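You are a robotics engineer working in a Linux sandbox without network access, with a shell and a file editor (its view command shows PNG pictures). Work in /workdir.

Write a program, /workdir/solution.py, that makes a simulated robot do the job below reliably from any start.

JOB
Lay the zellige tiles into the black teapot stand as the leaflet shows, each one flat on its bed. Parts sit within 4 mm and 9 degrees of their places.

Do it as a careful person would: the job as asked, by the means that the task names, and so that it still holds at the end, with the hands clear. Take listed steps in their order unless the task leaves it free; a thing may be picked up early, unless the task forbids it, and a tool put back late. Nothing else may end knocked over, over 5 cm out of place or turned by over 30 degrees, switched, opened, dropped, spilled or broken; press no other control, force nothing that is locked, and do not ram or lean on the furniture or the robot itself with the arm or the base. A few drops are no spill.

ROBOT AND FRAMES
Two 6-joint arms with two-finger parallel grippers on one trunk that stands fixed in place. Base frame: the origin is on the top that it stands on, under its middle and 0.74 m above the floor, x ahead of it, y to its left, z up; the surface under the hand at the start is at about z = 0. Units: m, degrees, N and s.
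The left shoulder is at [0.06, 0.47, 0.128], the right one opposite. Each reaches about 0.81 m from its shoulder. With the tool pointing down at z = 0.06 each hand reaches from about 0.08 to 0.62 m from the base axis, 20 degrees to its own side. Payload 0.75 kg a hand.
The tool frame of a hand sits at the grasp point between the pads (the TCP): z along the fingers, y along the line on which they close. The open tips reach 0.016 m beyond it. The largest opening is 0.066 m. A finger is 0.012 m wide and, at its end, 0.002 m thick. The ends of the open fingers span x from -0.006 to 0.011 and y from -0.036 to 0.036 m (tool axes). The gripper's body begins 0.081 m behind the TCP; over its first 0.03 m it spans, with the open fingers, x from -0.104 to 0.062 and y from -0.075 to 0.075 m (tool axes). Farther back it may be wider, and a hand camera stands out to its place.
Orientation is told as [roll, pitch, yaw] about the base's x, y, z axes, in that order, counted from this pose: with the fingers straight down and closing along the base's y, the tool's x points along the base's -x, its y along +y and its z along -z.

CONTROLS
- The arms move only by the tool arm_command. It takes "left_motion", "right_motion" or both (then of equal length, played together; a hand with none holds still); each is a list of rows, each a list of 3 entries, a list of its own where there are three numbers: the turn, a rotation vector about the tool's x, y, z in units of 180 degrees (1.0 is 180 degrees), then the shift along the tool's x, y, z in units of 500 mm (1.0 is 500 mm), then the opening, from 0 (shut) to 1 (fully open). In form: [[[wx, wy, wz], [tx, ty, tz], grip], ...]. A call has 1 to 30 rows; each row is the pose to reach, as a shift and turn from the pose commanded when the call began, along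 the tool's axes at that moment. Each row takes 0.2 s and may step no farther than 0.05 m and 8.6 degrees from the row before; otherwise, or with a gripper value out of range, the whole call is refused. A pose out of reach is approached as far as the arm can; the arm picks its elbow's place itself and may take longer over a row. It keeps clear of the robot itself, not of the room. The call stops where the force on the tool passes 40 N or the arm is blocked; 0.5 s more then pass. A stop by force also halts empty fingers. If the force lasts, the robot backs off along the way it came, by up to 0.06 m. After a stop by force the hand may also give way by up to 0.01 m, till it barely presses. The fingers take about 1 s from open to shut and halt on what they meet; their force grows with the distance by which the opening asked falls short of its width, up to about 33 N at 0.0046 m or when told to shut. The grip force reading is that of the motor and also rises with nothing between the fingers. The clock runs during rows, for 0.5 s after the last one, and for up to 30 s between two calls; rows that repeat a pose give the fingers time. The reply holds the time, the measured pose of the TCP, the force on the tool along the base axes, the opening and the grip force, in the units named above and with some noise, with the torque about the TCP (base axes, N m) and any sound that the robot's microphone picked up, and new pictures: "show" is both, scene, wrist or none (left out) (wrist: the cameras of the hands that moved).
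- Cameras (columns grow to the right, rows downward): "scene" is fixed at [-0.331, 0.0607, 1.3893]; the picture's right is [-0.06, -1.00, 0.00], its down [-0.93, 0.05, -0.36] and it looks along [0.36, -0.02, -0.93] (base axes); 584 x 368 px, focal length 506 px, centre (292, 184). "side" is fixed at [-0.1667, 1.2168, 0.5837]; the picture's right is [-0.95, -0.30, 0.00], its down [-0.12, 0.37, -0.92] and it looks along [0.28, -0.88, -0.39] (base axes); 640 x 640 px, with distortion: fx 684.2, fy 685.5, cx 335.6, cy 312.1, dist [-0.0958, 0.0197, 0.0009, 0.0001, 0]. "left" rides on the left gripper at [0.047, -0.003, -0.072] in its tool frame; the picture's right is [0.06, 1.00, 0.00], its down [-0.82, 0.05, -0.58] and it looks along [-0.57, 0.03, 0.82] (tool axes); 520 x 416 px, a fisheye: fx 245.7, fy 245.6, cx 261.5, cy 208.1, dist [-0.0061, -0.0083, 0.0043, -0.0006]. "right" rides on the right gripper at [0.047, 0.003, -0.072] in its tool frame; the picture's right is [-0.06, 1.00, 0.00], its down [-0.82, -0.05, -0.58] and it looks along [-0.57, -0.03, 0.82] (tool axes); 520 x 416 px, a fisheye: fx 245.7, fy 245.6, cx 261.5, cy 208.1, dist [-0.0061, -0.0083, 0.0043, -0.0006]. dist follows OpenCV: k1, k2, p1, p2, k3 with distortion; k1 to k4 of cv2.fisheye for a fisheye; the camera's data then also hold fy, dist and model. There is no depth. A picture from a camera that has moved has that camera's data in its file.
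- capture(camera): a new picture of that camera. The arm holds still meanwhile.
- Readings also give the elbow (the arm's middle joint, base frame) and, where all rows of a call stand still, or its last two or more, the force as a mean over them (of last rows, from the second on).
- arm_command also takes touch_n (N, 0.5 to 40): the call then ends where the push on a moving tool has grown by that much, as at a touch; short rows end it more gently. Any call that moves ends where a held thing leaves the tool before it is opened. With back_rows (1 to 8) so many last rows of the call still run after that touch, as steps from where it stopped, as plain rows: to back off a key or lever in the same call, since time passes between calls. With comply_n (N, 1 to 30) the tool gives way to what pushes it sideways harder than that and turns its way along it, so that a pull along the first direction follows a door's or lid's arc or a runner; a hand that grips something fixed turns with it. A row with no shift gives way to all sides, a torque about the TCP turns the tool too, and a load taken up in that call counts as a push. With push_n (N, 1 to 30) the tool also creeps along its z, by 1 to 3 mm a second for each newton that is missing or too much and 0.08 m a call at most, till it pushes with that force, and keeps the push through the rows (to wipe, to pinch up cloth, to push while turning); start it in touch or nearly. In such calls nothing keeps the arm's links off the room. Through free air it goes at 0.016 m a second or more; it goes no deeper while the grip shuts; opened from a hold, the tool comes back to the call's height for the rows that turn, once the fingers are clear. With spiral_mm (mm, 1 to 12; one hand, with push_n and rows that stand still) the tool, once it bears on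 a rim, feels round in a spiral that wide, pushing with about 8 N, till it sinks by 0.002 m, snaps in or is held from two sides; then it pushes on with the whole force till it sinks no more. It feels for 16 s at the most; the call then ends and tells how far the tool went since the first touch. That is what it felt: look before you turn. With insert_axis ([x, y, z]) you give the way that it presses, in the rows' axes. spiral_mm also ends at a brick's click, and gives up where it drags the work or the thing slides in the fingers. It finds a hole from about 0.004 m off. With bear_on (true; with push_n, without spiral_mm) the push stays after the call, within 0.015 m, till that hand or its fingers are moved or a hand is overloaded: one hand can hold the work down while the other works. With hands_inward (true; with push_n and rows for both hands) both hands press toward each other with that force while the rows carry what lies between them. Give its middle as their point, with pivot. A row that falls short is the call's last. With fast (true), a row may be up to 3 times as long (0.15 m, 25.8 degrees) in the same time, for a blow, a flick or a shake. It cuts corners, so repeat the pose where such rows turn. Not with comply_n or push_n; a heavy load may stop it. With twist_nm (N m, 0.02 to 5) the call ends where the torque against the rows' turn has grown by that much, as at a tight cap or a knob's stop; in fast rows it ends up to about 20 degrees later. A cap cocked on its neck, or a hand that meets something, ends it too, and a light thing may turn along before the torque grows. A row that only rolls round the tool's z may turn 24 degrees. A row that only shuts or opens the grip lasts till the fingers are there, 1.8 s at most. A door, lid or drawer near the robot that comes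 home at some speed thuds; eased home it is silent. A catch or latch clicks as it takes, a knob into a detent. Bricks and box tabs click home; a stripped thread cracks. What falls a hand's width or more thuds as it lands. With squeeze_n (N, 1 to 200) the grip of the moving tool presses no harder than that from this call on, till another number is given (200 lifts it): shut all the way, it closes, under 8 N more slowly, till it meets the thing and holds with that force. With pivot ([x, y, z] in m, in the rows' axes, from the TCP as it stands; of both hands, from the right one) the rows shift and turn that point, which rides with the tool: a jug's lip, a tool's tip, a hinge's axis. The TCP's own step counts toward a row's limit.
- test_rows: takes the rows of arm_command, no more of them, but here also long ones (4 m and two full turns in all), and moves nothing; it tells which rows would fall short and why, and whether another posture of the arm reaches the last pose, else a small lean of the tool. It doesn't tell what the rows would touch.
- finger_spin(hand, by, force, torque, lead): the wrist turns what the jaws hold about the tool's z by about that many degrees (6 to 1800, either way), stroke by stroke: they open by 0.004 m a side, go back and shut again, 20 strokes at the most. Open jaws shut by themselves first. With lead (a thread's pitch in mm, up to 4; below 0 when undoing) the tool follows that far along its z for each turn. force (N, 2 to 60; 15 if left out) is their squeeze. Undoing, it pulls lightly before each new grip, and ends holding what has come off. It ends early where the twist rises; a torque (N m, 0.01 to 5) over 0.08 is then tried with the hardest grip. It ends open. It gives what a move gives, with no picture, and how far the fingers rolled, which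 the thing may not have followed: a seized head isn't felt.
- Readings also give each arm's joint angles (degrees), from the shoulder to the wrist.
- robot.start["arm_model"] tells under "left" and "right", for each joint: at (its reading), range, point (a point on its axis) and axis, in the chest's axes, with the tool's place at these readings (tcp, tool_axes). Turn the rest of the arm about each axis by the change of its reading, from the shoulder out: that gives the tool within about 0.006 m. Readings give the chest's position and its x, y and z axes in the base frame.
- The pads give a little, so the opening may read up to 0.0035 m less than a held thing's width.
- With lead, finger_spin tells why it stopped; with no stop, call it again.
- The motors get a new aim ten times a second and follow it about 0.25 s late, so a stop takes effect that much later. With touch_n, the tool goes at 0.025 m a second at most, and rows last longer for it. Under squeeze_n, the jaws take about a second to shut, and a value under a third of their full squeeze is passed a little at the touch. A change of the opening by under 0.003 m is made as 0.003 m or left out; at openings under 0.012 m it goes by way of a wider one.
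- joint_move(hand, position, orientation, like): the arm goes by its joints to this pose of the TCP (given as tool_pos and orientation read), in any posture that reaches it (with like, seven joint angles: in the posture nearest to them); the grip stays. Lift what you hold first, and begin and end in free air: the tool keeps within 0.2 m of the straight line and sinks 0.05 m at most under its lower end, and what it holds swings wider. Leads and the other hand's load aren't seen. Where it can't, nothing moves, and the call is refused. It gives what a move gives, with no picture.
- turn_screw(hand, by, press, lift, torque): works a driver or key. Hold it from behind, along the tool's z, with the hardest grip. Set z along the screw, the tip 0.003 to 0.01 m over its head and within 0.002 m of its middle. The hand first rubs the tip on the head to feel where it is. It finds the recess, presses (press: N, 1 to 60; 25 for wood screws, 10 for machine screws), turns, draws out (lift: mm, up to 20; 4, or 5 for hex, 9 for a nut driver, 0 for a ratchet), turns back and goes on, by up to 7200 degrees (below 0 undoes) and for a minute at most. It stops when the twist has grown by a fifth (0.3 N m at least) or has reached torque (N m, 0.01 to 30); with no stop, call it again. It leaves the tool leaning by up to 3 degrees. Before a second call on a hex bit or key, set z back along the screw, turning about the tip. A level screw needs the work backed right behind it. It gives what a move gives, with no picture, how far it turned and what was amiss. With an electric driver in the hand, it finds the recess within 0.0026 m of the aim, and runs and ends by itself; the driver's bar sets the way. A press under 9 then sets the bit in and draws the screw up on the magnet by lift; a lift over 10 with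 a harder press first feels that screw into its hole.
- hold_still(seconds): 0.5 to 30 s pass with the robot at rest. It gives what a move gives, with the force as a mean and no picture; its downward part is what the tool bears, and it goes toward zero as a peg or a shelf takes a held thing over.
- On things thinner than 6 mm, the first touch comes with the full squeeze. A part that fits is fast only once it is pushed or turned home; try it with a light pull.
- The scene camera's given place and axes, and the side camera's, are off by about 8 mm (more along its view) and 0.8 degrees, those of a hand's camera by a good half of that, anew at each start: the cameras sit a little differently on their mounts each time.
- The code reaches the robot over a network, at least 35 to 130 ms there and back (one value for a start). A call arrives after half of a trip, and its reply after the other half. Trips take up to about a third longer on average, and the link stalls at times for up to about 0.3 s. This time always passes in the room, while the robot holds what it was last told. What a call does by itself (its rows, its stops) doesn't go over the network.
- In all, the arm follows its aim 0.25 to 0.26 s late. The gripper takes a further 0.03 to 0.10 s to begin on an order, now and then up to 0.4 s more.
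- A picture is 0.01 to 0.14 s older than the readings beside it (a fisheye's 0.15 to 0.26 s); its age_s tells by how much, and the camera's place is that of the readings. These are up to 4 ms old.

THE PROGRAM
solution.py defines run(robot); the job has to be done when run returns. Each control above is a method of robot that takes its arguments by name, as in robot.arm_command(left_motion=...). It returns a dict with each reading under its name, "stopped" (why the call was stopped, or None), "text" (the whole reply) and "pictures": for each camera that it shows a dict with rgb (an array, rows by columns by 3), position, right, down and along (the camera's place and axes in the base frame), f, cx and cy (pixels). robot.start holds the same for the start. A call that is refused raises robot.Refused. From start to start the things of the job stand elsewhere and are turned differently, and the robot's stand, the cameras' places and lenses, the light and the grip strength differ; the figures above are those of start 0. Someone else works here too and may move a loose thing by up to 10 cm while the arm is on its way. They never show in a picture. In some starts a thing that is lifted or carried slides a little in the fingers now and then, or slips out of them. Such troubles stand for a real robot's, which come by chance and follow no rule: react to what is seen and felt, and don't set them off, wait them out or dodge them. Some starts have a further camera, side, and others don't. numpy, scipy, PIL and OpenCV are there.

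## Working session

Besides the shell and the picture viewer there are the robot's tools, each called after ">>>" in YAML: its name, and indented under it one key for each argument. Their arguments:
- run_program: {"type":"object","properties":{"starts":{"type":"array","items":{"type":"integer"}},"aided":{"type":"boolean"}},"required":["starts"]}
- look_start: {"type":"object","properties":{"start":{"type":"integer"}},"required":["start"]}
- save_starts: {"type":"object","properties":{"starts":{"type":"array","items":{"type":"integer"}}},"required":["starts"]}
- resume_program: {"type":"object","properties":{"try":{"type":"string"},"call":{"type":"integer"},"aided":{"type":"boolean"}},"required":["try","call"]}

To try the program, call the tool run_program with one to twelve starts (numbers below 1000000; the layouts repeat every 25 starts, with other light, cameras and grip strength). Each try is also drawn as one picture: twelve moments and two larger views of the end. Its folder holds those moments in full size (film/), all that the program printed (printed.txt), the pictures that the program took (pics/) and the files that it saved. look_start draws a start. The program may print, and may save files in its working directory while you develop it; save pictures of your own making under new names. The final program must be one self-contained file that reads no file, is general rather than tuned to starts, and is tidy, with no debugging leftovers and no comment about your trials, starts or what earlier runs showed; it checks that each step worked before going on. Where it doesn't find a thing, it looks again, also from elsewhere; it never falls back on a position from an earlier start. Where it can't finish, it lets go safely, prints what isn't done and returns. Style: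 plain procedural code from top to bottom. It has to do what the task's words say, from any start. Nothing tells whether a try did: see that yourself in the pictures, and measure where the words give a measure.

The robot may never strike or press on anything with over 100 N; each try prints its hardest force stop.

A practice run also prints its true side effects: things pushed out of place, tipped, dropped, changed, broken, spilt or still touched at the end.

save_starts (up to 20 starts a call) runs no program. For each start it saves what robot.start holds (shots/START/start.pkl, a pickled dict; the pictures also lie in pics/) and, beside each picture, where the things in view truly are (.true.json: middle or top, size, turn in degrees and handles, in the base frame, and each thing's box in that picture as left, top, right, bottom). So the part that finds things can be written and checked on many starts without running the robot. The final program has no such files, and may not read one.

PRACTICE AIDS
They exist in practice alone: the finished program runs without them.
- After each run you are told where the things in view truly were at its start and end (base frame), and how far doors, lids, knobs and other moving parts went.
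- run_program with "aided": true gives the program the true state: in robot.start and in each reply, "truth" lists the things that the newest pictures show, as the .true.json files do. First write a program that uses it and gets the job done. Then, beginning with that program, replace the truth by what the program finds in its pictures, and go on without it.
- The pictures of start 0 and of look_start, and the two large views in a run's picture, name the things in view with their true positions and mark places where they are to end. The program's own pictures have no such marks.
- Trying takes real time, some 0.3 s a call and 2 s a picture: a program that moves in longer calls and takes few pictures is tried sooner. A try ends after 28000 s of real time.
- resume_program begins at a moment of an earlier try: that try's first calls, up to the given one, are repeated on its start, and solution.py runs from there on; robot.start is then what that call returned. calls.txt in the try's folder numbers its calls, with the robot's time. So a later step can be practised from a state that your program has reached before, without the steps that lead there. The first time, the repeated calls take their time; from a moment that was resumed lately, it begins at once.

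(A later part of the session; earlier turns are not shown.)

View /workdir/dev/v.png

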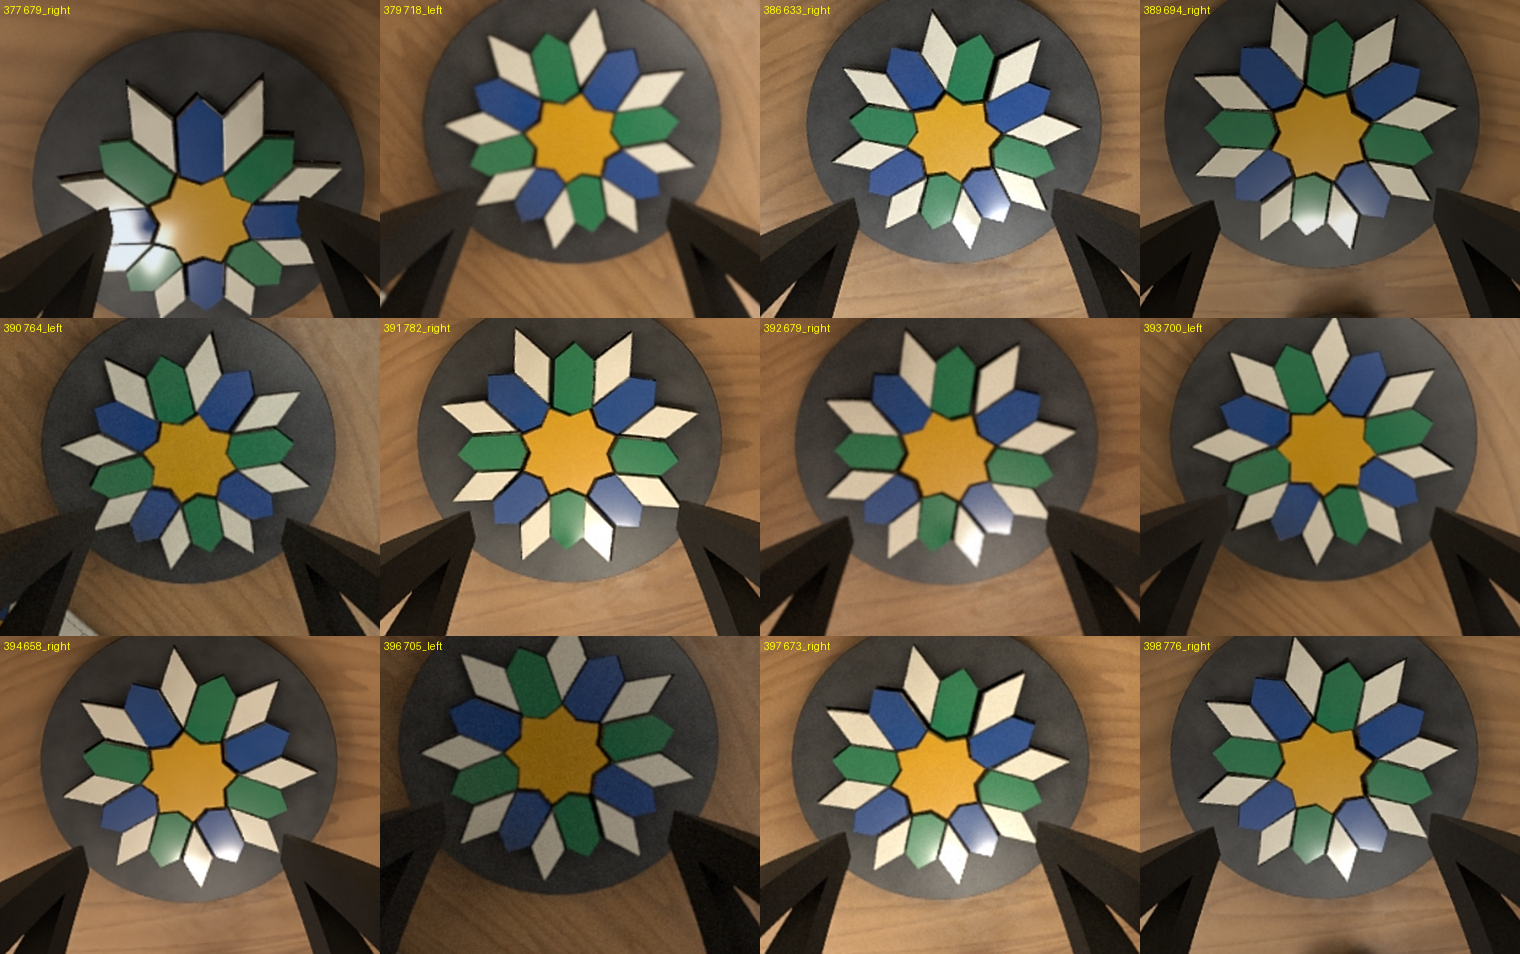

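```bash
cd /workdir; head -3 runs/052_start390/calls.txt | cut -c1-250; for d in runs/051_* runs/052_*; do n=$(grep -ci "stopp\|thud\|left the\|slip" $d/calls.txt); echo "$d $n $(grep -c . $d/printed.txt) $(cmp -s $d/solution.py solution.py && echo same)"; done; grep -hi "stopp\|thud\|slip" runs/05[12]_*/calls.txt | cut -c1-220 | head -20
```

```text
1 1.2 s joint_move
2 2.4 s arm_command
3 3.1 s arm_command
runs/051_start375 0 1 same
runs/051_start376 0 2 same
runs/051_start378 0 2 same
runs/051_start380 0 2 same
runs/051_start381 0 1 same
runs/051_start382 0 1 same
runs/051_start383 0 3 same
runs/051_start384 0 2 same
runs/051_start385 0 2 same
runs/051_start387 0 2 same
runs/051_start388 0 3 same
runs/051_start395 0 1 same
runs/052_start377 0 1 same
runs/052_start379 0 1 same
runs/052_start386 0 1 same
runs/052_start389 0 3 same
runs/052_start390 0 2 same
runs/052_start391 0 1 same
runs/052_start392 0 1 same
runs/052_start393 0 1 same
runs/052_start394 0 1 same
runs/052_start396 0 2 same
runs/052_start397 0 2 same
runs/052_start398 0 1 same
```

```bash
cd /workdir; sed -n 1,40p solution.py; grep -n "open(\|pickle\|truth\|print(\|import " solution.py; echo; grep -n "#" solution.py | grep -v -- "-----" | cut -c1-170; grep -nic "start [0-9]\|trial\|debug\|earlier run" solution.py; python -m pyflakes solution.py 2>&1 | head
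```

```text
"""Lays the zellige tiles into the teapot stand in the leaflet's order: star, blue, green, white."""
import contextlib
import itertools
from types import SimpleNamespace

import cv2
import numpy as np
from scipy.ndimage import distance_transform_edt, map_coordinates
from scipy.optimize import least_squares
from scipy.spatial.transform import Rotation

DEG = np.pi / 180
MM = 0.001
EIGHTH = 45 * DEG


# ---------------------------------------------------------------- poses

def frame(position=(0, 0, 0), turn=(0, 0, 0)):
    T = np.eye(4)
    T[:3, :3] = Rotation.from_rotvec(turn).as_matrix()
    T[:3, 3] = position
    return T


def flat(x, y, z, yaw):
    return frame((x, y, z), (0, 0, yaw))


def inv(T):
    return np.linalg.inv(T)


def apply(T, points):
    return np.asarray(points, float) @ T[:3, :3].T + T[:3, 3]


def turn_of(T):
    return Rotation.from_matrix(T[:3, :3]).as_rotvec()

2:import contextlib
3:import itertools
4:from types import SimpleNamespace
6:import cv2
7:import numpy as np
8:from scipy.ndimage import distance_transform_edt, map_coordinates
9:from scipy.optimize import least_squares
10:from scipy.spatial.transform import Rotation
1736:            print(f"A {kind} tile cannot be found for now.")
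1825:            print(f"Setback: {setback}.")
1839:        print("Not done; tiles that are not laid:", ", ".join(f"{count} {kind}" for kind, count in left.items()))
1841:        print("All tiles are laid, but the last check did not succeed." if world.doubtful else "All tiles are laid and seated.")

105:# Slots by kind, in the order of laying and in the stand's frame: distance from the middle and direction.
110:# Mixes of red, green, blue and glare in which a thing stands out from whatever may lie beside it.
113:# The same for a glaze against the clay below it. Brightness will not do for white, as it also falls toward a shaded side.
129:# Corners of the finger on the tool's +y side, with y counted from half the opening.
653:# Balls (x, y, z, radius) in the tool's frame: generous ones round the gripper, and those that the robot keeps off its own body.
658:# The arms' feet and columns and the mast's foot and pole, as rounded blocks:
659:# x, y, half length, half width, top, corner radius, lean to the rear.
682:    # The table, the stand and the loose tiles count as drums: x, y, radius, top.
784:# Height of the fingertips, turn and pitch of the hand for the looks at the stand, the high ones first.
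879:# Where the fingertips go for a survey (x, y on the arm's own side) and how the hand turns, in two rounds.
1017:# Grips as (turn of the hand, width, place along the pads, depth below the top). The fingers take the star by two notches and
1018:# the others by two parallel sides; a diamond high up, because its neighbours leave no room for a finger.
1022:# Grips by the two ends and grips off the middle, which only serve to fetch a tile out of a tight spot.
1028:# Pitch and lean of the hand, for tiles that it cannot take from straight above.
1032:# The cost, counted like strain, of setting a tile down on the way to take it anew.
1051:    # Each failure at this spot speaks against the like turn of the hand, and for more room.
1064:    # The fingers grow wider and thicker from their tips up.
1157:    # A diamond that has rolled over in its slot still shows many of the right edges.
1212:# How much greener, paler and brighter than the wood each material looks from above, and by how much these vary (as logarithms).
1218:# An arm's foot, which is as dark as the rim, as drums: radius and top.
1369:    # The pads centre and square the tile, but leave the errors along them.
1447:    # A tile that has to tip over by itself is let go only once it surely touches the table.
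1483:            # The diamond falls the last bit, since the inner finger has to stay above the petals.
1538:        # It will be set on edge, where it only stands if it is on a long side.
1667:            # A tile that the fingers keep missing only seems to lie flat.
1742:# How long the robot goes on trying without laying a further tile, in seconds, and how many steps it takes at most.
1810:        laid={},          # kind and pose of the seated tiles, by slot
1811:        loose=[],         # the tiles known to lie flat on the table
1812:        task=None,        # the arm at work and the pose that it is after
1813:        failed=[],        # the tasks that went wrong
1814:        handled_at={},    # where each kind was last handled
1815:        elusive=set(),    # the kinds that were sought in vain
1816:        ready=False,      # the stand and the arms' errors are known
1817:        troubled=False,   # the hands have to recover from a setback
1818:        doubtful=False)   # the mosaic has to be inspected
0
python3.13: No module named pyflakes
```

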